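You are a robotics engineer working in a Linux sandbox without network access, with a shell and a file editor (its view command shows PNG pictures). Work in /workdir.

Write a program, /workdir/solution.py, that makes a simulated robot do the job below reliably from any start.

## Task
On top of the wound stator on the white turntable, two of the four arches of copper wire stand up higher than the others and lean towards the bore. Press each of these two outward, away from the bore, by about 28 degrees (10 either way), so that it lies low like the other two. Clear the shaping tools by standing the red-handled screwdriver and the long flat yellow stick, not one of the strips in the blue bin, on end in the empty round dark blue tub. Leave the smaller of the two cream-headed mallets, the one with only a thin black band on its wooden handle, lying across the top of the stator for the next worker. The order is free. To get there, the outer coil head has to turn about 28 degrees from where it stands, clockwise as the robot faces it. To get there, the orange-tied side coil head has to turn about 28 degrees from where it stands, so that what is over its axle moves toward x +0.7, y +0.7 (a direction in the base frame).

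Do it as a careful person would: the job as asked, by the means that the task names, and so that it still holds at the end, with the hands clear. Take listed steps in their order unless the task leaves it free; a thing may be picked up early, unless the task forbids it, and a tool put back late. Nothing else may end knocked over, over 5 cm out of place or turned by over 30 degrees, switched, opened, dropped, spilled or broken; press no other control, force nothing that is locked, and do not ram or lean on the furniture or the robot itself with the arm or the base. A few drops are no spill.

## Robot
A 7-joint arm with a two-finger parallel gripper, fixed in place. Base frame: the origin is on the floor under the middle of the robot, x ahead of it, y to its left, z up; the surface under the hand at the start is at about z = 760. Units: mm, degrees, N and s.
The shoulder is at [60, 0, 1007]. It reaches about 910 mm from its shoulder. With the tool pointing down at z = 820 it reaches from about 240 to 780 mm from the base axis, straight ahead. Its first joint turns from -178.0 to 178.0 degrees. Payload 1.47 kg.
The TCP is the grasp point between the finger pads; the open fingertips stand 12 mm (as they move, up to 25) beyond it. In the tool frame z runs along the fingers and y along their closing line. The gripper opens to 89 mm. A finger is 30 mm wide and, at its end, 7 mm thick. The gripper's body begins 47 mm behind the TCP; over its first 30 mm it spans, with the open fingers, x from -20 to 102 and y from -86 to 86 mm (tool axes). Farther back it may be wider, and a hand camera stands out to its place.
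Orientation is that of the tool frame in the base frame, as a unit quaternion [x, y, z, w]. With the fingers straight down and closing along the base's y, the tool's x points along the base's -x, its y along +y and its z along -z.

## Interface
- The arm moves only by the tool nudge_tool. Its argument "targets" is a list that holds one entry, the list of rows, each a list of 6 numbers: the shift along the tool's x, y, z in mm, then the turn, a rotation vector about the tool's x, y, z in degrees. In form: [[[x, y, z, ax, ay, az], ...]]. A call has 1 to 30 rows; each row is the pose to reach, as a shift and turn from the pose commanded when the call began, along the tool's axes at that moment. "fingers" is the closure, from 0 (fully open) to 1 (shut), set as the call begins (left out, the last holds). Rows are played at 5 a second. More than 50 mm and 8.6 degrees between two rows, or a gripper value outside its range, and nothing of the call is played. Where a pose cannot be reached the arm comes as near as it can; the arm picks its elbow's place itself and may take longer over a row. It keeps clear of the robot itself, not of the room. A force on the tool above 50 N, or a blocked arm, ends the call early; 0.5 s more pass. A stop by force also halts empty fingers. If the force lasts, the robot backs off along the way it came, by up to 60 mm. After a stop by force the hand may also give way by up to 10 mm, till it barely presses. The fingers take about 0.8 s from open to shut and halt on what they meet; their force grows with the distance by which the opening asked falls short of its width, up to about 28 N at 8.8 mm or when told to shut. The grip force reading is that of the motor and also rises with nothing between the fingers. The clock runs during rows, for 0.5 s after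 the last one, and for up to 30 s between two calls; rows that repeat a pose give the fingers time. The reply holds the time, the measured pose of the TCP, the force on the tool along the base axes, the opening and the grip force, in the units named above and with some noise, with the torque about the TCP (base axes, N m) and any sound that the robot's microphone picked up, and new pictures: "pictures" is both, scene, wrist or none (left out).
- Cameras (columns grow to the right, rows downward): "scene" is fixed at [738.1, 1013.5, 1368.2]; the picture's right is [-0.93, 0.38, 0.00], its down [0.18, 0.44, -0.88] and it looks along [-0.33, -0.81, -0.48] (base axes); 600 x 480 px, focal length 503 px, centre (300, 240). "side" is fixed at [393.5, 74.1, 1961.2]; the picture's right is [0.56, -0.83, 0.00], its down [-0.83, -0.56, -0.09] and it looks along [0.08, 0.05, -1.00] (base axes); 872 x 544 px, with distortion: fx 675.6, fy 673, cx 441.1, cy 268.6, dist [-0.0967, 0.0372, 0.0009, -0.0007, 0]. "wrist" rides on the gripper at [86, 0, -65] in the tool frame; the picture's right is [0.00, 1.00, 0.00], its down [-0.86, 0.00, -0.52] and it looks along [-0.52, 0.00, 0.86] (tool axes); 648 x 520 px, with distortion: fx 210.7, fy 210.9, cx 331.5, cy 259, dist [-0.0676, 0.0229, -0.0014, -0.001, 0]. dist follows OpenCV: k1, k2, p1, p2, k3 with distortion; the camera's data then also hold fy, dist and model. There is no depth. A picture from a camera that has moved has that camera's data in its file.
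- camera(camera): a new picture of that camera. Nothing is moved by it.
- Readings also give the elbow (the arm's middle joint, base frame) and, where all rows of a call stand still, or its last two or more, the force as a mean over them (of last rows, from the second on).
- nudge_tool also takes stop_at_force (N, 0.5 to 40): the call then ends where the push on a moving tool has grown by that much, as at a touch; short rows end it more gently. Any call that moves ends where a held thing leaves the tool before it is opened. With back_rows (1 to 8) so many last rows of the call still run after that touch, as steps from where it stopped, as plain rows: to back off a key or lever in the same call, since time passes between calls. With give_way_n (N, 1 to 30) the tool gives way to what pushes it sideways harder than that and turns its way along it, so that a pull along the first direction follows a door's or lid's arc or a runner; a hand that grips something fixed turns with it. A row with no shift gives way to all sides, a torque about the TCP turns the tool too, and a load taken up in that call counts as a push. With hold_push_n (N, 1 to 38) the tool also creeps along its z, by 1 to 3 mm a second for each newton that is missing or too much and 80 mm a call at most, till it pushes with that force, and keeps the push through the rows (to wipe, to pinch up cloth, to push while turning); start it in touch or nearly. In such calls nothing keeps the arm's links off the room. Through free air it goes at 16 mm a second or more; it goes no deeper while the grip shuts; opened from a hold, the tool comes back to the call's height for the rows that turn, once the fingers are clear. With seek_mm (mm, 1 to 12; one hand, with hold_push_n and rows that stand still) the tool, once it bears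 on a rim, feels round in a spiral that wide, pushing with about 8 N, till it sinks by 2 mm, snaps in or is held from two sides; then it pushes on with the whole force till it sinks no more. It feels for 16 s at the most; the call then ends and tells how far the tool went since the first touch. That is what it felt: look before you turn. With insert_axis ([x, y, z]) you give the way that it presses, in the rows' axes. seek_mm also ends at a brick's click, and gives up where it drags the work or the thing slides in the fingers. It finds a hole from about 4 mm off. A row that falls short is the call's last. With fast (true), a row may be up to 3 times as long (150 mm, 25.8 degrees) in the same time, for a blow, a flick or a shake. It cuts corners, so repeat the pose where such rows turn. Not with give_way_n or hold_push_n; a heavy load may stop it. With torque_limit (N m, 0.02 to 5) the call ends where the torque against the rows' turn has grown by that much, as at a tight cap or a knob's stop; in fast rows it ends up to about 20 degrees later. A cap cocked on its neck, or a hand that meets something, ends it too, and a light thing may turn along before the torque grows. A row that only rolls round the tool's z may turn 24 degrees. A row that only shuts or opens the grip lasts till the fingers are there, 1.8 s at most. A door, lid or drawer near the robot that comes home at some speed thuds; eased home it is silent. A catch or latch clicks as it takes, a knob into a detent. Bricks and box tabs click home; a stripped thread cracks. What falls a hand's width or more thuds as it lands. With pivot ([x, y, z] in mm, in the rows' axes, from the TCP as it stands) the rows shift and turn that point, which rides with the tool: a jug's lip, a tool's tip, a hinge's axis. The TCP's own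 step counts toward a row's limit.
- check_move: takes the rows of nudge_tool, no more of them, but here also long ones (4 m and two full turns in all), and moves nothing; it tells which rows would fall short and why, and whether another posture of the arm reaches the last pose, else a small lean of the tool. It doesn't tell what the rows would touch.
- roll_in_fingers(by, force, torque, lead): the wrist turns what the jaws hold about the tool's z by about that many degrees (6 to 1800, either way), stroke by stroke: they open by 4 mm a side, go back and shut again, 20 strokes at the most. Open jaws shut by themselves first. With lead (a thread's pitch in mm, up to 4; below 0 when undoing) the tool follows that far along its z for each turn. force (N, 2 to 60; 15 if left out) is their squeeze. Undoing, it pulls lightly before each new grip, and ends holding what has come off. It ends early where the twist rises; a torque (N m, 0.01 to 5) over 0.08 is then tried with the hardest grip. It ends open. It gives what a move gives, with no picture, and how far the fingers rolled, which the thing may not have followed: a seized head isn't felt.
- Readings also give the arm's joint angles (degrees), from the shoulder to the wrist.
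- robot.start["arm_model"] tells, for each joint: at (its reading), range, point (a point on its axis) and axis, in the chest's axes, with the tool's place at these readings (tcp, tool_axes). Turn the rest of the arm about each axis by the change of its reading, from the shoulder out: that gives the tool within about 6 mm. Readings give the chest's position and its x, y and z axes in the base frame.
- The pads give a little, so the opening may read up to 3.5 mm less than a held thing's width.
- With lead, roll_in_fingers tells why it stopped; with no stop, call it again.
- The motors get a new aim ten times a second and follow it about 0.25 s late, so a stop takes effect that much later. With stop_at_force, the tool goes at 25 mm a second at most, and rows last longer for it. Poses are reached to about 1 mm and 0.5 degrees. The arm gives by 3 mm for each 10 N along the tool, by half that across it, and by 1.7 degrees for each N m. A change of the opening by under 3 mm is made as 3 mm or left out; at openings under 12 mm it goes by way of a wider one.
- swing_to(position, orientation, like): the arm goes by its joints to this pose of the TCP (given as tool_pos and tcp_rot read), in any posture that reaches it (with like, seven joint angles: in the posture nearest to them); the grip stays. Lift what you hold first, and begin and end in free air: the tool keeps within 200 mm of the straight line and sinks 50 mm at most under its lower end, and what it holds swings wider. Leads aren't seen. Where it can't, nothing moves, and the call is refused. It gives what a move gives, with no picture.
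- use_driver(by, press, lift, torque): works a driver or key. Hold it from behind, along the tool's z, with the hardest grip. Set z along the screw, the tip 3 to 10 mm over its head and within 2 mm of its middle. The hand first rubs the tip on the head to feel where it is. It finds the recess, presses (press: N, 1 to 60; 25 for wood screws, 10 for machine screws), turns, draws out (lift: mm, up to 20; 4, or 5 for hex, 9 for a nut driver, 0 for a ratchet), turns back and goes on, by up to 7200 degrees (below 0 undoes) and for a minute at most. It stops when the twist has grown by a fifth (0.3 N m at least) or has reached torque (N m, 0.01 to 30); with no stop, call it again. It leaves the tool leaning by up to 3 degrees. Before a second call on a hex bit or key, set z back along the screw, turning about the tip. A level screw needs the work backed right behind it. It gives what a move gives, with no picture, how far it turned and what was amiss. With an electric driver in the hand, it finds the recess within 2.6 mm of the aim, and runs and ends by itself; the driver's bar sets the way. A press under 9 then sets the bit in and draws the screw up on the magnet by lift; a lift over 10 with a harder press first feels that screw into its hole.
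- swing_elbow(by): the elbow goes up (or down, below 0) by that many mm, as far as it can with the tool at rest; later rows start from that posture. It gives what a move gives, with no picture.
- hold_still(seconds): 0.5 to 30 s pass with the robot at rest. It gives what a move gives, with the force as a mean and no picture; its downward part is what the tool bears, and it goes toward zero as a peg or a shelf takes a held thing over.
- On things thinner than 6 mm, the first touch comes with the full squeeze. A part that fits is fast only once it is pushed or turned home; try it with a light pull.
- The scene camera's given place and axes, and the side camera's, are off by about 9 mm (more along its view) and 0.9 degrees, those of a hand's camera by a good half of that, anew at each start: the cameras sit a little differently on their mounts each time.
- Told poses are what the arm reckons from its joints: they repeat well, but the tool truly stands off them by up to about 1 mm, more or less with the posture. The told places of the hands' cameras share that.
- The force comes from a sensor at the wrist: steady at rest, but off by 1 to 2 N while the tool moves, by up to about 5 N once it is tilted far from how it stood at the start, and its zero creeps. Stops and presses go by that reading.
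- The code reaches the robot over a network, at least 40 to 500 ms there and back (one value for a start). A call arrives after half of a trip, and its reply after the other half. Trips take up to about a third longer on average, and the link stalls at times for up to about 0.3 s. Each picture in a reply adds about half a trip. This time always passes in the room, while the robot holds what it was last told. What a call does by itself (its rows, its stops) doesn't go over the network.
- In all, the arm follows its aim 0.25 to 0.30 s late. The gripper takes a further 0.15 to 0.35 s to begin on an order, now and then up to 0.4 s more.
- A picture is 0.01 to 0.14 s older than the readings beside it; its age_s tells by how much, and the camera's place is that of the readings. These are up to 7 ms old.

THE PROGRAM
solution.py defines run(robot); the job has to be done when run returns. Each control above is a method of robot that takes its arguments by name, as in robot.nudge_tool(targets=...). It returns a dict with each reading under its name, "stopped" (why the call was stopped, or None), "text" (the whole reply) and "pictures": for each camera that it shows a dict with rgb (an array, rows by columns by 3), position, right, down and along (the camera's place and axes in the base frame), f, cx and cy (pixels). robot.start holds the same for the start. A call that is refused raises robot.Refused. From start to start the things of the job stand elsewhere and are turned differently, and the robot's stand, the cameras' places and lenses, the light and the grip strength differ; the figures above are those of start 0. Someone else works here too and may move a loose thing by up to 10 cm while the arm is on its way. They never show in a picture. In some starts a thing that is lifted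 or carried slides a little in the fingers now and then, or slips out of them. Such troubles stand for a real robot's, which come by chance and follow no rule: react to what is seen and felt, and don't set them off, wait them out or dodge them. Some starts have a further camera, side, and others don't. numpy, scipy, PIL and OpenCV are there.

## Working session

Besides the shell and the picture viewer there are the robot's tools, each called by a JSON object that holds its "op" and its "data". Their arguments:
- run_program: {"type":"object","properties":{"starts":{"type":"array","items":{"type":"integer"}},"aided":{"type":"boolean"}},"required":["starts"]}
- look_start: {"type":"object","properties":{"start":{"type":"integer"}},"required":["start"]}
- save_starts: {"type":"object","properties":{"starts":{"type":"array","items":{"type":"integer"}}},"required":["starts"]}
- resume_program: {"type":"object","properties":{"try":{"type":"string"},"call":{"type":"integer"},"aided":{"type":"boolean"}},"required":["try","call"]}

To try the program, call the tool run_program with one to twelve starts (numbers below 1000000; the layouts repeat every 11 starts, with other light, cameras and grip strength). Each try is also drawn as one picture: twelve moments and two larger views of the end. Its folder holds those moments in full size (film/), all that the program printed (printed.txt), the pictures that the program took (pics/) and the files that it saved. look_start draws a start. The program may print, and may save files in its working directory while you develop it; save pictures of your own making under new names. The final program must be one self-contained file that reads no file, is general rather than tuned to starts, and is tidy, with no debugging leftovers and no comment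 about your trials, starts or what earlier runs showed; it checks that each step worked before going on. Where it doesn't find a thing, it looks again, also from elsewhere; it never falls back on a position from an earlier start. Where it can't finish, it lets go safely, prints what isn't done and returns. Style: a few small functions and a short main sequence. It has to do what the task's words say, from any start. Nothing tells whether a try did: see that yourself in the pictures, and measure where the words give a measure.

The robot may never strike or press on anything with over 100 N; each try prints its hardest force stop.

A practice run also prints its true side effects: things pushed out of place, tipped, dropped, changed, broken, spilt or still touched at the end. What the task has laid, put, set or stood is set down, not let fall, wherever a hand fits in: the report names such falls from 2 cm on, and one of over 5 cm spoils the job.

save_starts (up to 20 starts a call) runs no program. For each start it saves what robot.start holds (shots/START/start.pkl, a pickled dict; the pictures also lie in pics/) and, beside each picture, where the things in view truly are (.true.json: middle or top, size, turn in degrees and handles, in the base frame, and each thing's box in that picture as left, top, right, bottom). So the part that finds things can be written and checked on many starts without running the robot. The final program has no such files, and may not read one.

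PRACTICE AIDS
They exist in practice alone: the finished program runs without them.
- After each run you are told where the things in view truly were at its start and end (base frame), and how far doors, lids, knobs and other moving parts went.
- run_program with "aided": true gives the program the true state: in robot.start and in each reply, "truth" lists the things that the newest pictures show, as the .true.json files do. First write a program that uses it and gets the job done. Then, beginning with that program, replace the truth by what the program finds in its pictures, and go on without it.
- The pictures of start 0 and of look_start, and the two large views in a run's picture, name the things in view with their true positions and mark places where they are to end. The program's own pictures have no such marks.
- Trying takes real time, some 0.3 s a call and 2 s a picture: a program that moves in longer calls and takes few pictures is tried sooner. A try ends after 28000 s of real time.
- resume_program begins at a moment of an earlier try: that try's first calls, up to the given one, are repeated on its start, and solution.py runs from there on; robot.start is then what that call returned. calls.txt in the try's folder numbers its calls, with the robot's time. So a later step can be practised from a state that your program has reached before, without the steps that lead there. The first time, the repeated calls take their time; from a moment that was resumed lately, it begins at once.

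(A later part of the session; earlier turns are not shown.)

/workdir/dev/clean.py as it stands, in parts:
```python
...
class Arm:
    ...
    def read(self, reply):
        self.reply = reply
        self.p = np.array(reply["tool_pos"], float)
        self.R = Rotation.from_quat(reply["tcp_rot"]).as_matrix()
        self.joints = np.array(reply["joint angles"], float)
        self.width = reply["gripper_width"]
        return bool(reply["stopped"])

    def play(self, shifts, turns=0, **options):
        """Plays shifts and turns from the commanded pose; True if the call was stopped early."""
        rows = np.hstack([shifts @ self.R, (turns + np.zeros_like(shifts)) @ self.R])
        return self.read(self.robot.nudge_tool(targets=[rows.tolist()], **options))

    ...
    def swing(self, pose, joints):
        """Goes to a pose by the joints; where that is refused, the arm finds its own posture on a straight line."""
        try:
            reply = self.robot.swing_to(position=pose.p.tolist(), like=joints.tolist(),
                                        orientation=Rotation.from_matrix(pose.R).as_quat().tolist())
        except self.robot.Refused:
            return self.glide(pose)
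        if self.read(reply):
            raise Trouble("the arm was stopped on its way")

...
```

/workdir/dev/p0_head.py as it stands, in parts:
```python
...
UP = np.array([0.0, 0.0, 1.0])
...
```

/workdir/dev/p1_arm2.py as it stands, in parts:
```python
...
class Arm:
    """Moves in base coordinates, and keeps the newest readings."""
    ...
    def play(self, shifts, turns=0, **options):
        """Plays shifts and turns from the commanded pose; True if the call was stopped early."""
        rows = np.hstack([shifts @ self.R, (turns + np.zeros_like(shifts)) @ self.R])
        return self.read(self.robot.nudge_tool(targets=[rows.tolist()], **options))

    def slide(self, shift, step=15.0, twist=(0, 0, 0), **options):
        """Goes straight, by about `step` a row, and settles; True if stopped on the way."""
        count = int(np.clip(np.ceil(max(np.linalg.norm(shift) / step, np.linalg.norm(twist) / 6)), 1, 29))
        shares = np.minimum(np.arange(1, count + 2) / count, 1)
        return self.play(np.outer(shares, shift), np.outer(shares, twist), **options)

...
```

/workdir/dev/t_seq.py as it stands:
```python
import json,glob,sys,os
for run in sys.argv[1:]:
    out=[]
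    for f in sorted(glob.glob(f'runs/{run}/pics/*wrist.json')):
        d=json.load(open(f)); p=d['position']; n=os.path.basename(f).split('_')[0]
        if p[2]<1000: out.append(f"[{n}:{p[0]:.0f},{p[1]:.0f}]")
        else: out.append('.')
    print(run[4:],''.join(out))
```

View /workdir/v/h.png

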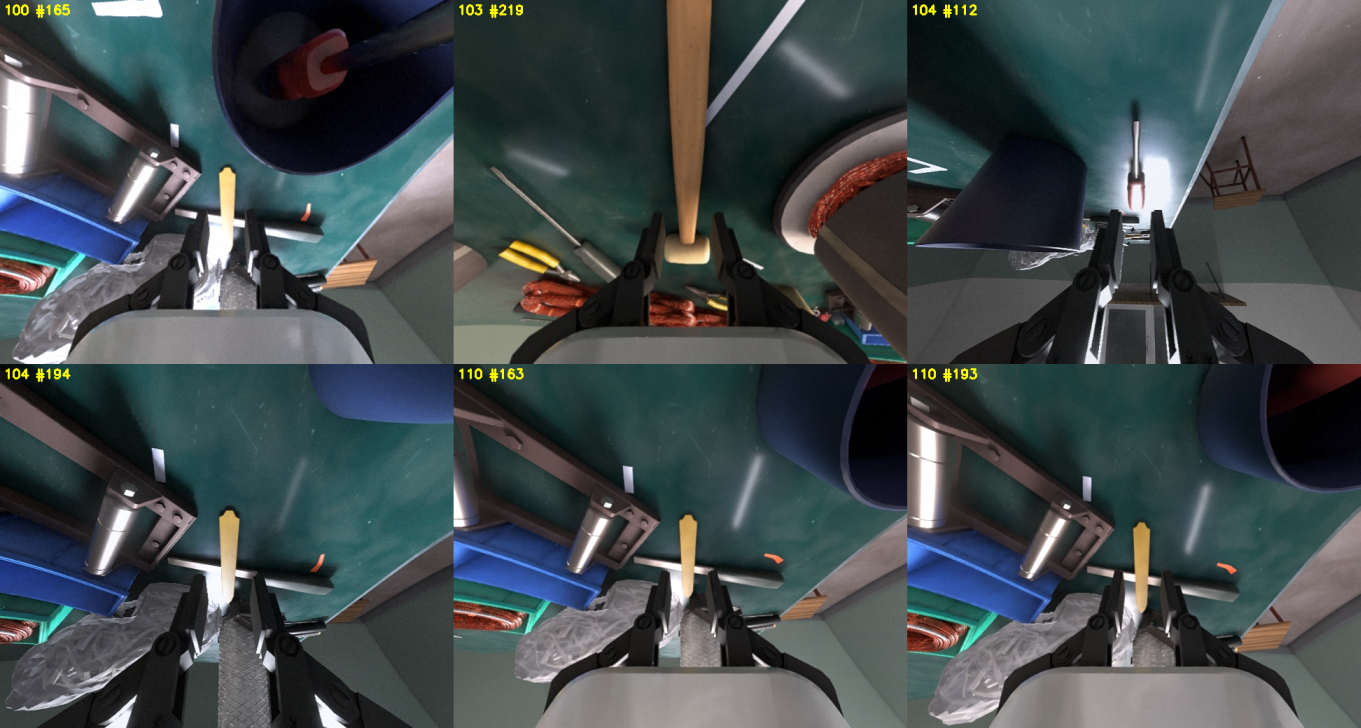

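```bash
cd /workdir; for k in 110:163 110:193 110:222 103:219; do s=${k%:*}; n=${k#*:}; python - <<E
import re
L=open('runs/036_start$s/calls.txt').read().splitlines()
import glob,os
pics=sorted(int(os.path.basename(f)[:3]) for f in glob.glob('runs/036_start$s/pics/*wrist.json'))
print('$k',[p for p in pics if $n-8<p<$n+20])
E
done; sed -n 140,162p runs/036_start110/calls.txt | tr '\n' ';' | sed 's/nudge_tool/n/g;s/swing_to/SW/g'; echo; sed -n 163,205p runs/036_start110/calls.txt | tr '\n' ';' | sed 's/nudge_tool/n/g;s/swing_to/SW/g'; echo; sed -n 178,206p runs/036_start103/calls.txt | tr '\n' ';' | sed 's/nudge_tool/n/g;s/swing_to/SW/g'
```

```text
110:163 [157, 159, 163, 178, 180, 182]
110:193 [186, 189, 193, 208, 210, 212]
110:222 [216, 219, 222, 232]
103:219 [213, 215, 219, 234, 236, 238]
140 266.0 s n;141 267.8 s n;142 269.9 s n;143 272.3 s n;144 275.0 s n;145 277.0 s SW;146 278.9 s SW;147 279.8 s n;148 281.1 s SW;149 281.9 s n;150 283.2 s SW;151 284.1 s n;152 288.4 s SW;153 290.0 s n;154 291.3 s SW;155 292.2 s n;156 294.2 s SW;157 295.8 s n;158 302.4 s n;159 304.5 s SW;160 306.6 s SW;161 307.4 s n;162 310.9 s n;
163 313.1 s n;164 314.1 s n;165 316.4 s n;166 317.8 s n;167 319.4 s n;168 321.5 s n;169 323.5 s n;170 325.9 s n;171 328.6 s n;172 330.6 s SW;173 332.6 s SW;174 333.5 s n;175 334.8 s SW;176 335.6 s n;177 336.7 s SW;178 337.6 s n;179 341.1 s SW;180 342.0 s n;181 343.3 s SW;182 344.2 s n;183 346.1 s SW;184 347.8 s n;185 354.3 s n;186 356.6 s SW;187 357.5 s n;188 360.8 s n;189 362.9 s n;190 364.0 s n;191 366.0 s n;192 367.5 s n;193 369.1 s n;194 370.9 s SW;195 372.5 s SW;196 373.3 s n;197 375.8 s n;198 377.4 s SW;199 379.1 s SW;200 380.7 s SW;201 382.2 s n;202 387.1 s n;203 390.9 s n;204 392.0 s n;205 393.2 s n;
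178 351.4 s n;179 353.3 s SW;180 355.0 s n;181 360.5 s n;182 362.9 s SW;183 365.2 s SW;184 366.1 s n;185 369.6 s n;186 372.0 s n;187 373.1 s n;188 375.4 s n;189 376.9 s n;190 378.3 s n;191 380.6 s n;192 382.9 s n;193 385.4 s n;194 388.0 s n;195 390.3 s SW;196 392.6 s SW;197 393.5 s n;198 394.8 s SW;199 395.6 s n;200 397.7 s SW;201 398.5 s n;202 401.5 s SW;203 403.2 s n;204 404.6 s SW;205 405.5 s n;206 407.5 s SW;
```

```bash
cd /workdir; cat > dev/x6.py <<'E'

def run(robot):
    arm = Arm(robot)
    def look(tag):
        arm.play(np.zeros((1, 3)), pictures="wrist")
        for t in arm.reply["truth"]:
            if t["name"].startswith("yellow slot"):
                print(tag, arm.p, 'w', arm.width, 'f', arm.reply["finger_force"], (arm.R.T @ (t["centre"] - arm.p)).round(), t["tilt"], t["foot_top_z"])
    print('tool', arm.R.round(2).tolist())
    look('shut')
    arm.slide(UP * 10, step=4); look('+10')
    arm.slide(UP * 55); look('+65')
E
cat dev/p0_head.py dev/p1_arm2.py dev/x6.py > solution.py
```

```text
(no output)
```

{"op": "resume_program", "data": {"try": "036_start110", "call": 165, "aided": true}}

```text
start 110: the program ran to its end; ended at 322 s after 5 calls; force stops 0; side effects: none; picture: runs/037_start110/film.png
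truly, at the start (base frame, mm): outer coil head middle [551.0, 68.0, 971.0], turned to -28.0 degrees (shut -30.0, open 14.0); orange-tied side coil head middle [544.0, 124.0, 973.0], turned to -28.0 degrees (shut -30.0, open 14.0); red screwdriver middle [394.0, 444.0, 769.0], turned 2.0 degrees; dark blue tub middle [462.0, 310.0, 803.0], turned 91.0 degrees; yellow slot stick middle [536.0, 488.0, 769.0], turned -85.0 degrees; small nylon mallet middle [571.0, -104.0, 774.0], turned -154.0 degrees; wound stator middle [518.0, 98.0, 872.0], turned -135.0 degrees; untied side coil head middle [488.0, 68.0, 964.0], turned to -0.0 degrees (shut -30.0, open 14.0); inner coil head middle [488.0, 132.0, 964.0], turned to -0.0 degrees (shut -30.0, open 36.0)
truly, at the end (base frame, mm): outer coil head middle [563.0, 66.0, 962.0], turned to -1.2 degrees (shut -30.0, open 14.0); orange-tied side coil head middle [548.0, 135.0, 965.0], turned to -3.5 degrees (shut -30.0, open 14.0); red screwdriver middle [466.0, 309.0, 841.0], turned 94.0 degrees; dark blue tub middle [462.0, 310.0, 803.0], turned 91.0 degrees; yellow slot stick middle [536.0, 481.0, 768.0], turned -82.0 degrees; small nylon mallet middle [571.0, -104.0, 774.0], turned -154.0 degrees; wound stator middle [518.0, 98.0, 872.0], turned -128.0 degrees; cradle roller middle [639.0, 437.0, 792.0], turned to -0.0 degrees (shut 0.0, open 360.0); paper offcut middle [600.0, 386.0, 760.0], its own corners [[597.0, 398.0, 760.0], [595.0, 375.0, 760.0], [603.0, 374.0, 760.0], [605.0, 397.0, 760.0]], 100% lying open; flat file middle [499.0, 501.0, 767.0], turned -7.0 degrees; orange tie scrap middle [417.0, 473.0, 760.0], its own corners [[401.0, 476.0, 760.0], [415.0, 469.0, 760.0], [434.0, 470.0, 760.0], [406.0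, 484.0, 760.0]], 100% lying open; roller cradle middle [674.0, 412.0, 779.0], turned -35.0 degrees; tongs arm middle [471.0, 606.0, 800.0], turned to -0.0 degrees (shut 0.0, open 17.0); coil tongs middle [468.0, 608.0, 773.0], turned -29.0 degrees; cradle roller middle [716.0, 382.0, 792.0], turned to -0.0 degrees (shut 0.0, open 360.0); small blue bin middle [721.0, 495.0, 783.0], turned -35.0 degrees
truly, parts that move: outer coil head turns from -30 (shut) to 14 (open) degrees: -28 at the start, -28 to -1.2 on the way, -1.2 at the end; orange-tied side coil head turns from -30 (shut) to 14 (open) degrees: -28 at the start, -28 to -3.5 on the way, -3.5 at the end; untied side coil head turns from -30 (shut) to 14 (open) degrees: -0 at the start, -0.3 to -0 on the way, -0.3 at the end; inner coil head turns from -30 (shut) to 36 (open) degrees: -0 at the start, -0.2 to -0 on the way, -0.2 at the end; turntable turns from 0 (shut) to 360 (open) degrees: 0 at the start, -3.1 to 6.6 on the way, 6.5 at the end; cradle roller turns from 0 (shut) to 360 (open) degrees: -0 at the start, -0 to -0 on the way, -0 at the end; tongs arm turns from 0 (shut) to 17 (open) degrees: -0 at the start, -0 to -0 on the way, -0 at the end; cradle roller turns from 0 (shut) to 360 (open) degrees: -0 at the start, -0 to -0 on the way, -0 at the end
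tool [[0.09, -1.0, -0.0], [-1.0, -0.09, -0.0], [0.0, 0.0, -1.0]]
shut [539.  448.2 785.7] w 18.7 f 28.4 [-40.   0.  17.] 6 [760.0, 778.0]
+10 [538.8 447.9 795.5] w 18.7 f 28.5 [-40.  -0.  16.] 6 [770.0, 788.0]
+65 [538.5 448.  850.6] w 0.0 f 20.8 [-33.  -1.  82.] 6 [760.0, 777.0]
```

```bash
cd /workdir; cp dev/final_036.py solution.py; ls runs | tail -1; ls runs/$(ls runs | tail -1)/pics | tail -8
```

```text
037_start110
200_wrist.json
200_wrist.png
202_wrist.json
202_wrist.png
204_wrist.json
204_wrist.png
```

```bash
cd /workdir; cmp solution.py dev/clean.py && cmp solution.py runs/036_start100/solution.py && echo same
```

```text
same
```

{"op": "run_program", "data": {"starts": [2001,3117,4260,5333,6482,7519,8640,9777,12345,23456,345678,456789]}}

```text
start 2001: the simulator could not run this start; take another

start 3117: the program ran to its end; ended at 533 s after 247 calls; force stops 0; side effects: none; picture: runs/038_start3117/film.png
truly, at the start (base frame, mm): outer coil head middle [438.0, -412.0, 971.0], turned to -28.0 degrees (shut -30.0, open 14.0); orange-tied side coil head middle [473.0, -367.0, 973.0], turned to -28.0 degrees (shut -30.0, open 14.0); red screwdriver middle [482.0, -84.0, 769.0], turned -134.0 degrees; dark blue tub middle [555.0, -214.0, 803.0], turned 148.0 degrees; yellow slot stick middle [724.0, -105.0, 769.0], turned -130.0 degrees; small nylon mallet middle [330.0, -548.0, 774.0], turned 161.0 degrees; wound stator middle [435.0, -368.0, 872.0], turned -180.0 degrees; inner coil head middle [438.0, -323.0, 964.0], turned to -0.0 degrees (shut -30.0, open 36.0); untied side coil head middle [393.0, -368.0, 964.0], turned to -0.0 degrees (shut -30.0, open 14.0)
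truly, at the end (base frame, mm): outer coil head middle [444.0, -422.0, 962.0], turned to -1.6 degrees (shut -30.0, open 14.0); orange-tied side coil head middle [485.0, -363.0, 962.0], turned to 3.6 degrees (shut -30.0, open 14.0); red screwdriver middle [556.0, -216.0, 841.0], turned -98.0 degrees; dark blue tub middle [555.0, -214.0, 803.0], turned 148.0 degrees; yellow slot stick middle [544.0, -178.0, 831.0], turned 107.0 degrees; small nylon mallet middle [426.0, -387.0, 981.0], turned -128.0 degrees; wound stator middle [436.0, -368.0, 872.0], turned -175.0 degrees; untied side coil head middle [394.0, -372.0, 964.0], turned to -0.3 degrees (shut -30.0, open 14.0); inner coil head middle [435.0, -323.0, 964.0], turned to -0.2 degrees (shut -30.0, open 36.0); turntable middle [439.0, -368.0, 776.0], turned to 5.3 degrees (shut 0.0, open 360.0); turntable base middle [439.0, -368.0, 765.0], turned -135.0 degrees; insulation paper strip middle [271.0, -482.0, 760.0], its own corners [[243.0, -431.0, 760.0], [235.0, -436.0, 760.0], [299.0, -532.0, 760.0], [307.0, -527.0, 760.0]], 100% lying open; thread offcut middle [295.0, -257.0, 761.0]; insulation paper strip middle [539.0, -517.0, 760.0], its own corners [[582.0, -482.0, 760.0], [493.0, -546.0, 760.0], [497.0, -552.0, 760.0], [586.0, -487.0, 760.0]], 100% lying open
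truly, parts that move: outer coil head turns from -30 (shut) to 14 (open) degrees: -28 at the start, -28 to -1.6 on the way, -1.6 at the end; orange-tied side coil head turns from -30 (shut) to 14 (open) degrees: -28 at the start, -28 to 3.6 on the way, 3.6 at the end; inner coil head turns from -30 (shut) to 36 (open) degrees: -0 at the start, -0.2 to -0 on the way, -0.2 at the end; untied side coil head turns from -30 (shut) to 14 (open) degrees: -0 at the start, -0.3 to -0 on the way, -0.3 at the end; turntable turns from 0 (shut) to 360 (open) degrees: 0 at the start, -2.8 to 5.7 on the way, 5.3 at the end; cradle roller turns from 0 (shut) to 360 (open) degrees: -0 at the start, -0 to -0 on the way, -0 at the end; cradle roller turns from 0 (shut) to 360 (open) degrees: -0 at the start, -0 to -0 on the way, -0 at the end; cradle roller turns from 0 (shut) to 360 (open) degrees: -0 at the start, -0 to -0 on the way, -0 at the end

start 4260: the simulator could not run this start; take another

start 5333: the simulator could not run this start; take another

start 6482: the program ran to its end; ended at 506 s after 255 calls; force stops 0; side effects: none; picture: runs/038_start6482/film.png
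truly, at the start (base frame, mm): outer coil head middle [509.0, -271.0, 971.0], turned to -28.0 degrees (shut -30.0, open 14.0); orange-tied side coil head middle [543.0, -226.0, 973.0], turned to -28.0 degrees (shut -30.0, open 14.0); red screwdriver middle [576.0, 37.0, 769.0], turned -119.0 degrees; dark blue tub middle [629.0, -49.0, 803.0], turned -135.0 degrees; yellow slot stick middle [794.0, 37.0, 769.0], turned -130.0 degrees; small nylon mallet middle [401.0, -407.0, 774.0], turned 161.0 degrees; wound stator middle [506.0, -226.0, 872.0], turned -180.0 degrees; untied side coil head middle [464.0, -226.0, 964.0], turned to -0.0 degrees (shut -30.0, open 14.0); inner coil head middle [509.0, -181.0, 964.0], turned to -0.0 degrees (shut -30.0, open 36.0); insulation paper strip middle [342.0, -340.0, 760.0], its own corners [[313.0, -290.0, 760.0], [306.0, -295.0, 760.0], [370.0, -391.0, 760.0], [378.0, -386.0, 760.0]], 100% lying open; turntable middle [509.0, -226.0, 776.0], turned to 0.0 degrees (shut 0.0, open 360.0); turntable base middle [509.0, -226.0, 765.0], turned -135.0 degrees; phase insulation paper middle [246.0, -600.0, 760.0], its own corners [[244.0, -568.0, 760.0], [222.0, -621.0, 760.0], [242.0, -630.0, 760.0], [266.0, -599.0, 760.0]], 100% lying open; phase insulation paper middle [234.0, -595.0, 761.0], its own corners [[229.0, -575.0, 760.0], [213.0, -599.0, 760.0], [219.0, -622.0, 761.0], [263.0, -593.0, 761.0]], 100% lying open; thread offcut middle [365.0, -115.0, 761.0]
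truly, at the end (base frame, mm): outer coil head middle [509.0, -281.0, 962.0], turned to -1.7 degrees (shut -30.0, open 14.0); orange-tied side coil head middle [553.0, -226.0, 966.0], turned to -5.8 degrees (shut -30.0, open 14.0); red screwdriver middle [634.0, -52.0, 841.0], turned -62.0 degrees; dark blue tub middle [629.0, -49.0, 803.0], turned -135.0 degrees; yellow slot stick middle [612.0, -16.0, 831.0], turned 118.0 degrees; small nylon mallet middle [491.0, -242.0, 983.0], turned -142.0 degrees; wound stator middle [506.0, -226.0, 872.0], turned -180.0 degrees; untied side coil head middle [464.0, -226.0, 964.0], turned to -0.3 degrees (shut -30.0, open 14.0); inner coil head middle [509.0, -182.0, 964.0], turned to -0.2 degrees (shut -30.0, open 36.0); turntable middle [509.0, -226.0, 776.0], turned to 0.1 degrees (shut 0.0, open 360.0); turntable base middle [509.0, -226.0, 765.0], turned -135.0 degrees; insulation paper strip middle [342.0, -340.0, 760.0], its own corners [[313.0, -290.0, 760.0], [306.0, -295.0, 760.0], [370.0, -391.0, 760.0], [378.0, -386.0, 760.0]], 100% lying open; insulation paper strip middle [610.0, -375.0, 760.0], its own corners [[653.0, -340.0, 760.0], [563.0, -405.0, 760.0], [567.0, -410.0, 760.0], [657.0, -346.0, 760.0]], 100% lying open; thread offcut middle [365.0, -115.0, 761.0]; nylon shaping mandrel middle [784.0, -313.0, 832.0], turned -135.0 degrees
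truly, parts that move: outer coil head turns from -30 (shut) to 14 (open) degrees: -28 at the start, -28 to -1.7 on the way, -1.7 at the end; orange-tied side coil head turns from -30 (shut) to 14 (open) degrees: -28 at the start, -28 to -5.8 on the way, -5.8 at the end; untied side coil head turns from -30 (shut) to 14 (open) degrees: -0 at the start, -0.3 to -0 on the way, -0.3 at the end; inner coil head turns from -30 (shut) to 36 (open) degrees: -0 at the start, -0.2 to -0 on the way, -0.2 at the end; turntable turns from 0 (shut) to 360 (open) degrees: 0 at the start, -1.3 to 4 on the way, 0.1 at the end; cradle roller turns from 0 (shut) to 360 (open) degrees: -0 at the start, -0 to -0 on the way, -0 at the end; tongs arm turns from 0 (shut) to 17 (open) degrees: -0 at the start, -0 to -0 on the way, -0 at the end; cradle roller turns from 0 (shut) to 360 (open) degrees: -0 at the start, -0 to -0 on the way, -0 at the end

start 7519: the program ran to its end; ended at 401 s after 203 calls; force stops 0; side effects: none; picture: runs/038_start7519/film.png
truly, at the start (base frame, mm): outer coil head middle [368.0, -483.0, 971.0], turned to -28.0 degrees (shut -30.0, open 14.0); orange-tied side coil head middle [402.0, -438.0, 973.0], turned to -28.0 degrees (shut -30.0, open 14.0); red screwdriver middle [468.0, -112.0, 769.0], turned 48.0 degrees; dark blue tub middle [487.0, -219.0, 803.0], turned 59.0 degrees; yellow slot stick middle [653.0, -175.0, 769.0], turned -130.0 degrees; small nylon mallet middle [259.0, -619.0, 774.0], turned 161.0 degrees; wound stator middle [365.0, -438.0, 872.0], turned -180.0 degrees; inner coil head middle [368.0, -394.0, 964.0], turned to -0.0 degrees (shut -30.0, open 36.0); untied side coil head middle [322.0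, -438.0, 964.0], turned to -0.0 degrees (shut -30.0, open 14.0); orange tie scrap middle [565.0, -102.0, 760.0], its own corners [[573.0, -87.0, 760.0], [562.0, -98.0, 760.0], [558.0, -117.0, 760.0], [579.0, -94.0, 760.0]], 100% lying open; flat file middle [636.0, -140.0, 767.0], turned -52.0 degrees; cradle roller middle [690.0, -285.0, 792.0], turned to -0.0 degrees (shut 0.0, open 360.0); paper offcut middle [627.0, -293.0, 760.0], its own corners [[633.0, -282.0, 760.0], [615.0, -297.0, 760.0], [620.0, -303.0, 760.0], [638.0, -288.0, 760.0]], 100% lying open; bent paper strip middle [566.0, -383.0, 760.0], its own corners [[564.0, -357.0, 760.0], [536.0, -409.0, 760.0], [544.0, -414.0, 760.0], [601.0, -386.0, 760.0]], 100% lying open
truly, at the end (base frame, mm): outer coil head middle [369.0, -493.0, 962.0], turned to -0.2 degrees (shut -30.0, open 14.0); orange-tied side coil head middle [412.0, -437.0, 966.0], turned to -5.4 degrees (shut -30.0, open 14.0); red screwdriver middle [489.0, -224.0, 841.0], turned 7.0 degrees; dark blue tub middle [487.0, -219.0, 803.0], turned 59.0 degrees; yellow slot stick middle [480.0, -183.0, 830.0], turned 105.0 degrees; small nylon mallet middle [351.0, -459.0, 982.0], turned -133.0 degrees; wound stator middle [365.0, -439.0, 872.0], turned -178.0 degrees; untied side coil head middle [323.0, -440.0, 964.0], turned to -0.3 degrees (shut -30.0, open 14.0); inner coil head middle [367.0, -394.0, 964.0], turned to -0.2 degrees (shut -30.0, open 36.0); turntable middle [368.0, -438.0, 776.0], turned to 1.6 degrees (shut 0.0, open 360.0); turntable base middle [368.0, -438.0, 765.0], turned -135.0 degrees; insulation paper strip middle [200.0, -552.0, 760.0], its own corners [[172.0, -502.0, 760.0], [164.0, -507.0, 760.0],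 [229.0, -603.0, 760.0], [236.0, -598.0, 760.0]], 100% lying open; thread offcut middle [224.0, -327.0, 761.0]; insulation paper strip middle [469.0, -588.0, 760.0], its own corners [[512.0, -552.0, 760.0], [422.0, -617.0, 760.0], [426.0, -623.0, 760.0], [516.0, -558.0, 760.0]], 100% lying open
truly, parts that move: outer coil head turns from -30 (shut) to 14 (open) degrees: -28 at the start, -28 to -0.2 on the way, -0.2 at the end; orange-tied side coil head turns from -30 (shut) to 14 (open) degrees: -28 at the start, -28 to -5.4 on the way, -5.4 at the end; inner coil head turns from -30 (shut) to 36 (open) degrees: -0 at the start, -0.2 to -0 on the way, -0.2 at the end; untied side coil head turns from -30 (shut) to 14 (open) degrees: -0 at the start, -0.3 to -0 on the way, -0.3 at the end; cradle roller turns from 0 (shut) to 360 (open) degrees: -0 at the start, -0 to -0 on the way, -0 at the end; tongs arm turns from 0 (shut) to 17 (open) degrees: -0 at the start, -0 to -0 on the way, -0 at the end; turntable turns from 0 (shut) to 360 (open) degrees: 0 at the start, -4.1 to 4.1 on the way, 1.6 at the end; cradle roller turns from 0 (shut) to 360 (open) degrees: -0 at the start, -0 to -0 on the way, -0 at the end

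start 8640: the simulator could not run this start; take another

start 9777: the program ran to its end; ended at 496 s after 258 calls; force stops 0; side effects: none; picture: runs/038_start9777/film.png
truly, at the start (base frame, mm): outer coil head middle [509.0, -341.0, 971.0], turned to -28.0 degrees (shut -30.0, open 14.0); orange-tied side coil head middle [543.0, -297.0, 973.0], turned to -28.0 degrees (shut -30.0, open 14.0); red screwdriver middle [548.0, -17.0, 769.0], turned -148.0 degrees; dark blue tub middle [629.0, -120.0, 803.0], turned -135.0 degrees; yellow slot stick middle [794.0, -34.0, 769.0], turned -130.0 degrees; small nylon mallet middle [401.0, -478.0, 774.0], turned 161.0 degrees; wound stator middle [506.0, -297.0, 872.0], turned -180.0 degrees; untied side coil head middle [464.0, -297.0, 964.0], turned to -0.0 degrees (shut -30.0, open 14.0); inner coil head middle [509.0, -252.0, 964.0], turned to -0.0 degrees (shut -30.0, open 36.0); turntable middle [509.0, -297.0, 776.0], turned to 0.0 degrees (shut 0.0, open 360.0); thread offcut middle [365.0, -186.0, 761.0]
truly, at the end (base frame, mm): outer coil head middle [515.0, -351.0, 962.0], turned to -1.7 degrees (shut -30.0, open 14.0); orange-tied side coil head middle [556.0, -293.0, 962.0], turned to 3.5 degrees (shut -30.0, open 14.0); red screwdriver middle [634.0, -120.0, 841.0], turned -32.0 degrees; dark blue tub middle [629.0, -120.0, 803.0], turned -135.0 degrees; yellow slot stick middle [608.0, -83.0, 836.0], turned 130.0 degrees; small nylon mallet middle [494.0, -315.0, 982.0], turned -138.0 degrees; wound stator middle [506.0, -297.0, 872.0], turned -175.0 degrees; untied side coil head middle [464.0, -301.0, 964.0], turned to -0.3 degrees (shut -30.0, open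 14.0); inner coil head middle [505.0, -253.0, 964.0], turned to -0.2 degrees (shut -30.0, open 36.0); turntable middle [509.0, -297.0, 776.0], turned to 5.4 degrees (shut 0.0, open 360.0); turntable base middle [509.0, -297.0, 765.0], turned -135.0 degrees; insulation paper strip middle [342.0, -411.0, 760.0], its own corners [[313.0, -360.0, 760.0], [306.0, -365.0, 760.0], [370.0, -462.0, 760.0], [378.0, -457.0, 760.0]], 100% lying open; insulation paper strip middle [610.0, -446.0, 760.0], its own corners [[653.0, -411.0, 760.0], [563.0, -476.0, 760.0], [567.0, -481.0, 760.0], [657.0, -417.0, 760.0]], 100% lying open; thread offcut middle [365.0, -186.0, 761.0]
truly, parts that move: outer coil head turns from -30 (shut) to 14 (open) degrees: -28 at the start, -28 to -1.7 on the way, -1.7 at the end; orange-tied side coil head turns from -30 (shut) to 14 (open) degrees: -28 at the start, -28 to 3.5 on the way, 3.5 at the end; untied side coil head turns from -30 (shut) to 14 (open) degrees: -0 at the start, -0.3 to -0 on the way, -0.3 at the end; inner coil head turns from -30 (shut) to 36 (open) degrees: -0 at the start, -0.2 to -0 on the way, -0.2 at the end; turntable turns from 0 (shut) to 360 (open) degrees: 0 at the start, -1 to 5.5 on the way, 5.4 at the end; cradle roller turns from 0 (shut) to 360 (open) degrees: -0 at the start, -0 to -0 on the way, -0 at the end; tongs arm turns from 0 (shut) to 17 (open) degrees: -0 at the start, -0 to -0 on the way, -0 at the end; cradle roller turns from 0 (shut) to 360 (open) degrees: -0 at the start, -0 to -0 on the way, -0 at the end

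start 12345: the simulator could not run this start; take another

start 23456: the program ran to its end; ended at 412 s after 228 calls; force stops 0; side effects: none; picture: runs/038_start23456/film.png
truly, at the start (base frame, mm): outer coil head middle [438.0, -412.0, 971.0], turned to -28.0 degrees (shut -30.0, open 14.0); orange-tied side coil head middle [473.0, -367.0, 973.0], turned to -28.0 degrees (shut -30.0, open 14.0); red screwdriver middle [482.0, -84.0, 769.0], turned -134.0 degrees; dark blue tub middle [555.0, -214.0, 803.0], turned 148.0 degrees; yellow slot stick middle [724.0, -105.0, 769.0], turned -130.0 degrees; small nylon mallet middle [330.0, -548.0, 774.0], turned 161.0 degrees; wound stator middle [435.0, -368.0, 872.0], turned -180.0 degrees; untied side coil head middle [393.0, -368.0, 964.0], turned to -0.0 degrees (shut -30.0, open 14.0); inner coil head middle [438.0, -323.0, 964.0], turned to -0.0 degrees (shut -30.0, open 36.0); thread offcut middle [295.0, -257.0, 761.0]; turntable middle [438.0, -368.0, 776.0], turned to 0.0 degrees (shut 0.0, open 360.0)
truly, at the end (base frame, mm): outer coil head middle [442.0, -422.0, 963.0], turned to -2.5 degrees (shut -30.0, open 14.0); orange-tied side coil head middle [485.0, -365.0, 962.0], turned to 2.4 degrees (shut -30.0, open 14.0); red screwdriver middle [555.0, -214.0, 841.0], turned -108.0 degrees; dark blue tub middle [555.0, -214.0, 803.0], turned 148.0 degrees; yellow slot stick middle [514.0, -204.0, 835.0], turned 163.0 degrees; small nylon mallet middle [421.0, -383.0, 982.0], turned -143.0 degrees; wound stator middle [436.0, -368.0, 872.0], turned -177.0 degrees; untied side coil head middle [394.0, -370.0, 964.0], turned to -0.3 degrees (shut -30.0,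 open 14.0); inner coil head middle [436.0, -323.0, 964.0], turned to -0.2 degrees (shut -30.0, open 36.0); turntable middle [439.0, -368.0, 776.0], turned to 3.0 degrees (shut 0.0, open 360.0); insulation paper strip middle [271.0, -482.0, 760.0], its own corners [[243.0, -431.0, 760.0], [235.0, -436.0, 760.0], [299.0, -532.0, 760.0], [307.0, -527.0, 760.0]], 100% lying open; thread offcut middle [295.0, -257.0, 761.0]; insulation paper strip middle [539.0, -517.0, 760.0], its own corners [[582.0, -482.0, 760.0], [493.0, -546.0, 760.0], [497.0, -552.0, 760.0], [586.0, -487.0, 760.0]], 100% lying open
truly, parts that move: outer coil head turns from -30 (shut) to 14 (open) degrees: -28 at the start, -28 to -2.5 on the way, -2.5 at the end; orange-tied side coil head turns from -30 (shut) to 14 (open) degrees: -28 at the start, -28 to 2.5 on the way, 2.4 at the end; untied side coil head turns from -30 (shut) to 14 (open) degrees: -0 at the start, -0.3 to -0 on the way, -0.3 at the end; inner coil head turns from -30 (shut) to 36 (open) degrees: -0 at the start, -0.2 to -0 on the way, -0.2 at the end; turntable turns from 0 (shut) to 360 (open) degrees: 0 at the start, -3.1 to 3.1 on the way, 3 at the end; long-nose pliers handle turns from 0 (shut) to 32 (open) degrees: 0 at the start, 0 to 0 on the way, 0 at the end; cradle roller turns from 0 (shut) to 360 (open) degrees: -0 at the start, -0 to -0 on the way, -0 at the end; cradle roller turns from 0 (shut) to 360 (open) degrees: -0 at the start, -0 to -0 on the way, -0 at the end

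start 345678: the program ran to its end; ended at 474 s after 255 calls; force stops 0; side effects: none; picture: runs/038_start345678/film.png
truly, at the start (base frame, mm): outer coil head middle [509.0, -271.0, 971.0], turned to -28.0 degrees (shut -30.0, open 14.0); orange-tied side coil head middle [543.0, -226.0, 973.0], turned to -28.0 degrees (shut -30.0, open 14.0); red screwdriver middle [576.0, 37.0, 769.0], turned -119.0 degrees; dark blue tub middle [629.0, -49.0, 803.0], turned -135.0 degrees; yellow slot stick middle [794.0, 37.0, 769.0], turned -130.0 degrees; small nylon mallet middle [401.0, -407.0, 774.0], turned 161.0 degrees; wound stator middle [506.0, -226.0, 872.0], turned -180.0 degrees; untied side coil head middle [464.0, -226.0, 964.0], turned to -0.0 degrees (shut -30.0, open 14.0); inner coil head middle [509.0, -181.0, 964.0], turned to -0.0 degrees (shut -30.0, open 36.0); turntable middle [509.0, -226.0, 776.0], turned to 0.0 degrees (shut 0.0, open 360.0); thread offcut middle [365.0, -115.0, 761.0]
truly, at the end (base frame, mm): outer coil head middle [507.0, -281.0, 962.0], turned to -1.1 degrees (shut -30.0, open 14.0); orange-tied side coil head middle [554.0, -228.0, 965.0], turned to -3.9 degrees (shut -30.0, open 14.0); red screwdriver middle [634.0, -54.0, 841.0], turned -61.0 degrees; dark blue tub middle [629.0, -49.0, 803.0], turned -135.0 degrees; yellow slot stick middle [608.0, -13.0, 835.0], turned 114.0 degrees; small nylon mallet middle [491.0, -243.0, 983.0], turned -145.0 degrees; wound stator middle [506.0, -226.0, 872.0], turned 178.0 degrees; untied side coil head middle [464.0, -225.0, 964.0], turned to -0.2 degrees (shut -30.0, open 14.0); inner coil head middle [511.0, -182.0, 964.0], turned to -0.1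 degrees (shut -30.0, open 36.0); turntable middle [509.0, -226.0, 776.0], turned to -2.0 degrees (shut 0.0, open 360.0); turntable base middle [509.0, -226.0, 765.0], turned -135.0 degrees; insulation paper strip middle [342.0, -340.0, 760.0], its own corners [[313.0, -290.0, 760.0], [306.0, -295.0, 760.0], [370.0, -391.0, 760.0], [378.0, -386.0, 760.0]], 100% lying open; insulation paper strip middle [610.0, -375.0, 760.0], its own corners [[653.0, -340.0, 760.0], [563.0, -405.0, 760.0], [567.0, -410.0, 760.0], [657.0, -346.0, 760.0]], 100% lying open; thread offcut middle [365.0, -115.0, 761.0]; nylon shaping mandrel middle [784.0, -313.0, 832.0], turned -135.0 degrees
truly, parts that move: outer coil head turns from -30 (shut) to 14 (open) degrees: -28 at the start, -28 to -1.1 on the way, -1.1 at the end; orange-tied side coil head turns from -30 (shut) to 14 (open) degrees: -28 at the start, -28 to -3.9 on the way, -3.9 at the end; untied side coil head turns from -30 (shut) to 14 (open) degrees: -0 at the start, -0.3 to -0 on the way, -0.2 at the end; inner coil head turns from -30 (shut) to 36 (open) degrees: -0 at the start, -0.1 to -0 on the way, -0.1 at the end; turntable turns from 0 (shut) to 360 (open) degrees: 0 at the start, -3.3 to 2.6 on the way, -2 at the end; long-nose pliers handle turns from 0 (shut) to 32 (open) degrees: 0 at the start, 0 to 0 on the way, 0 at the end; cradle roller turns from 0 (shut) to 360 (open) degrees: -0 at the start, -0 to -0 on the way, -0 at the end; tongs arm turns from 0 (shut) to 17 (open) degrees: -0 at the start, -0 to -0 on the way, -0 at the end

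start 456789: the simulator could not run this start; take another
```

{"op": "save_starts", "data": {"starts": [2001,4260,5333,8640,12345,456789]}}

```text
shots/2001: start.pkl, pics/000_scene.true.json, pics/000_wrist.true.json, pics/000_side.true.json
shots/4260: start.pkl, pics/000_scene.true.json, pics/000_wrist.true.json, pics/000_side.true.json
shots/5333: start.pkl, pics/000_scene.true.json, pics/000_wrist.true.json, pics/000_side.true.json
shots/8640: start.pkl, pics/000_scene.true.json, pics/000_wrist.true.json, pics/000_side.true.json
shots/12345: start.pkl, pics/000_scene.true.json, pics/000_wrist.true.json, pics/000_side.true.json
shots/456789: start.pkl, pics/000_scene.true.json, pics/000_wrist.true.json, pics/000_side.true.json
```

```bash
cd /workdir; ls runs | grep ^038; ls runs/038_start2001 2>&1 | head; df -h /workdir | tail -1; free -m | head -2; python dev/t_seq.py $(ls runs | grep ^038)
```

```text
038_start12345
038_start2001
038_start23456
038_start3117
038_start345678
038_start4260
038_start456789
038_start5333
038_start6482
038_start7519
038_start8640
038_start9777
pics
printed.txt
solution.py
/dev/vda        252G  9.2G   72G  12% /
               total        used        free      shared  buff/cache   available
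Mem:            3984         368        3524          13         322        3615
start12345 ..................[118:551,-7]......[159:751,114]..........[222:713,-59].
start2001 ..................[116:285,212]..........[181:548,399]......[204:547,413]....
start23456 ..................[139:397,-168]..........[190:743,-81]..........[244:278,-530]....
start3117 ..................[139:388,-177]......[168:395,-188]..........[217:644,-201]..........[267:279,-530]....
start345678 ..................[117:551,-9]......[158:751,111]..........[221:712,-59]..........[272:348,-389]....
start4260 ..................[119:551,-7]......[160:754,116]..........[223:713,-60]
start456789 ..................[116:549,-9]......[157:749,112]..........[220:714,-59].......
start5333 ..................[117:448,-80]..........[168:802,-22].......
start6482 ..................[117:552,-7]......[158:756,117]..........[221:715,-57]..........[273:351,-389]....
start7519 ..................[115:550,-23]..........[165:563,-284]..........[216:210,-602]....
start8640 ..................[114:330,390]..........[165:486,549]..........[216:462,-84]
start9777 ..................[140:448,-81]......[164:436,-88]..........[225:714,-130]..........[277:350,-460]....
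```

```bash
cd /workdir; for s in 2001 4260 5333 8640 12345 456789 3117 6482 7519 9777 23456 345678; do d=runs/038_start$s; f=$(ls $d/pics/*wrist.png | head -2 | tail -1); l=$(ls $d/pics/*wrist.png | tail -1); echo $s first $(date -r $f +%T) last $(basename $l) $(date -r $l +%T) printed $(wc -c < $d/printed.txt); done; for s in 100 105 110; do d=runs/036_start$s; f=$(ls $d/pics/*wrist.png | head -2 | tail -1); l=$(ls $d/pics/*wrist.png | tail -1); echo $s first $(date -r $f +%T) last $(basename $l) $(date -r $l +%T); done
```

```text
2001 first 00:00:00 last 236_wrist.png 00:00:00 printed 0
4260 first 00:00:00 last 223_wrist.png 00:00:00 printed 0
5333 first 00:00:00 last 211_wrist.png 00:00:00 printed 0
8640 first 00:00:00 last 216_wrist.png 00:00:00 printed 0
12345 first 00:00:00 last 232_wrist.png 00:00:00 printed 0
456789 first 00:00:00 last 261_wrist.png 00:00:00 printed 0
3117 first 00:00:00 last 290_wrist.png 00:00:00 printed 0
6482 first 00:00:00 last 297_wrist.png 00:00:00 printed 0
7519 first 00:00:00 last 240_wrist.png 00:00:00 printed 0
9777 first 00:00:00 last 300_wrist.png 00:00:00 printed 0
23456 first 00:00:00 last 267_wrist.png 00:00:00 printed 0
345678 first 00:00:00 last 296_wrist.png 00:00:00 printed 0
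100 first 00:00:00 last 261_wrist.png 00:00:00
105 first 00:00:00 last 236_wrist.png 00:00:00
110 first 00:00:00 last 297_wrist.png 00:00:00
```

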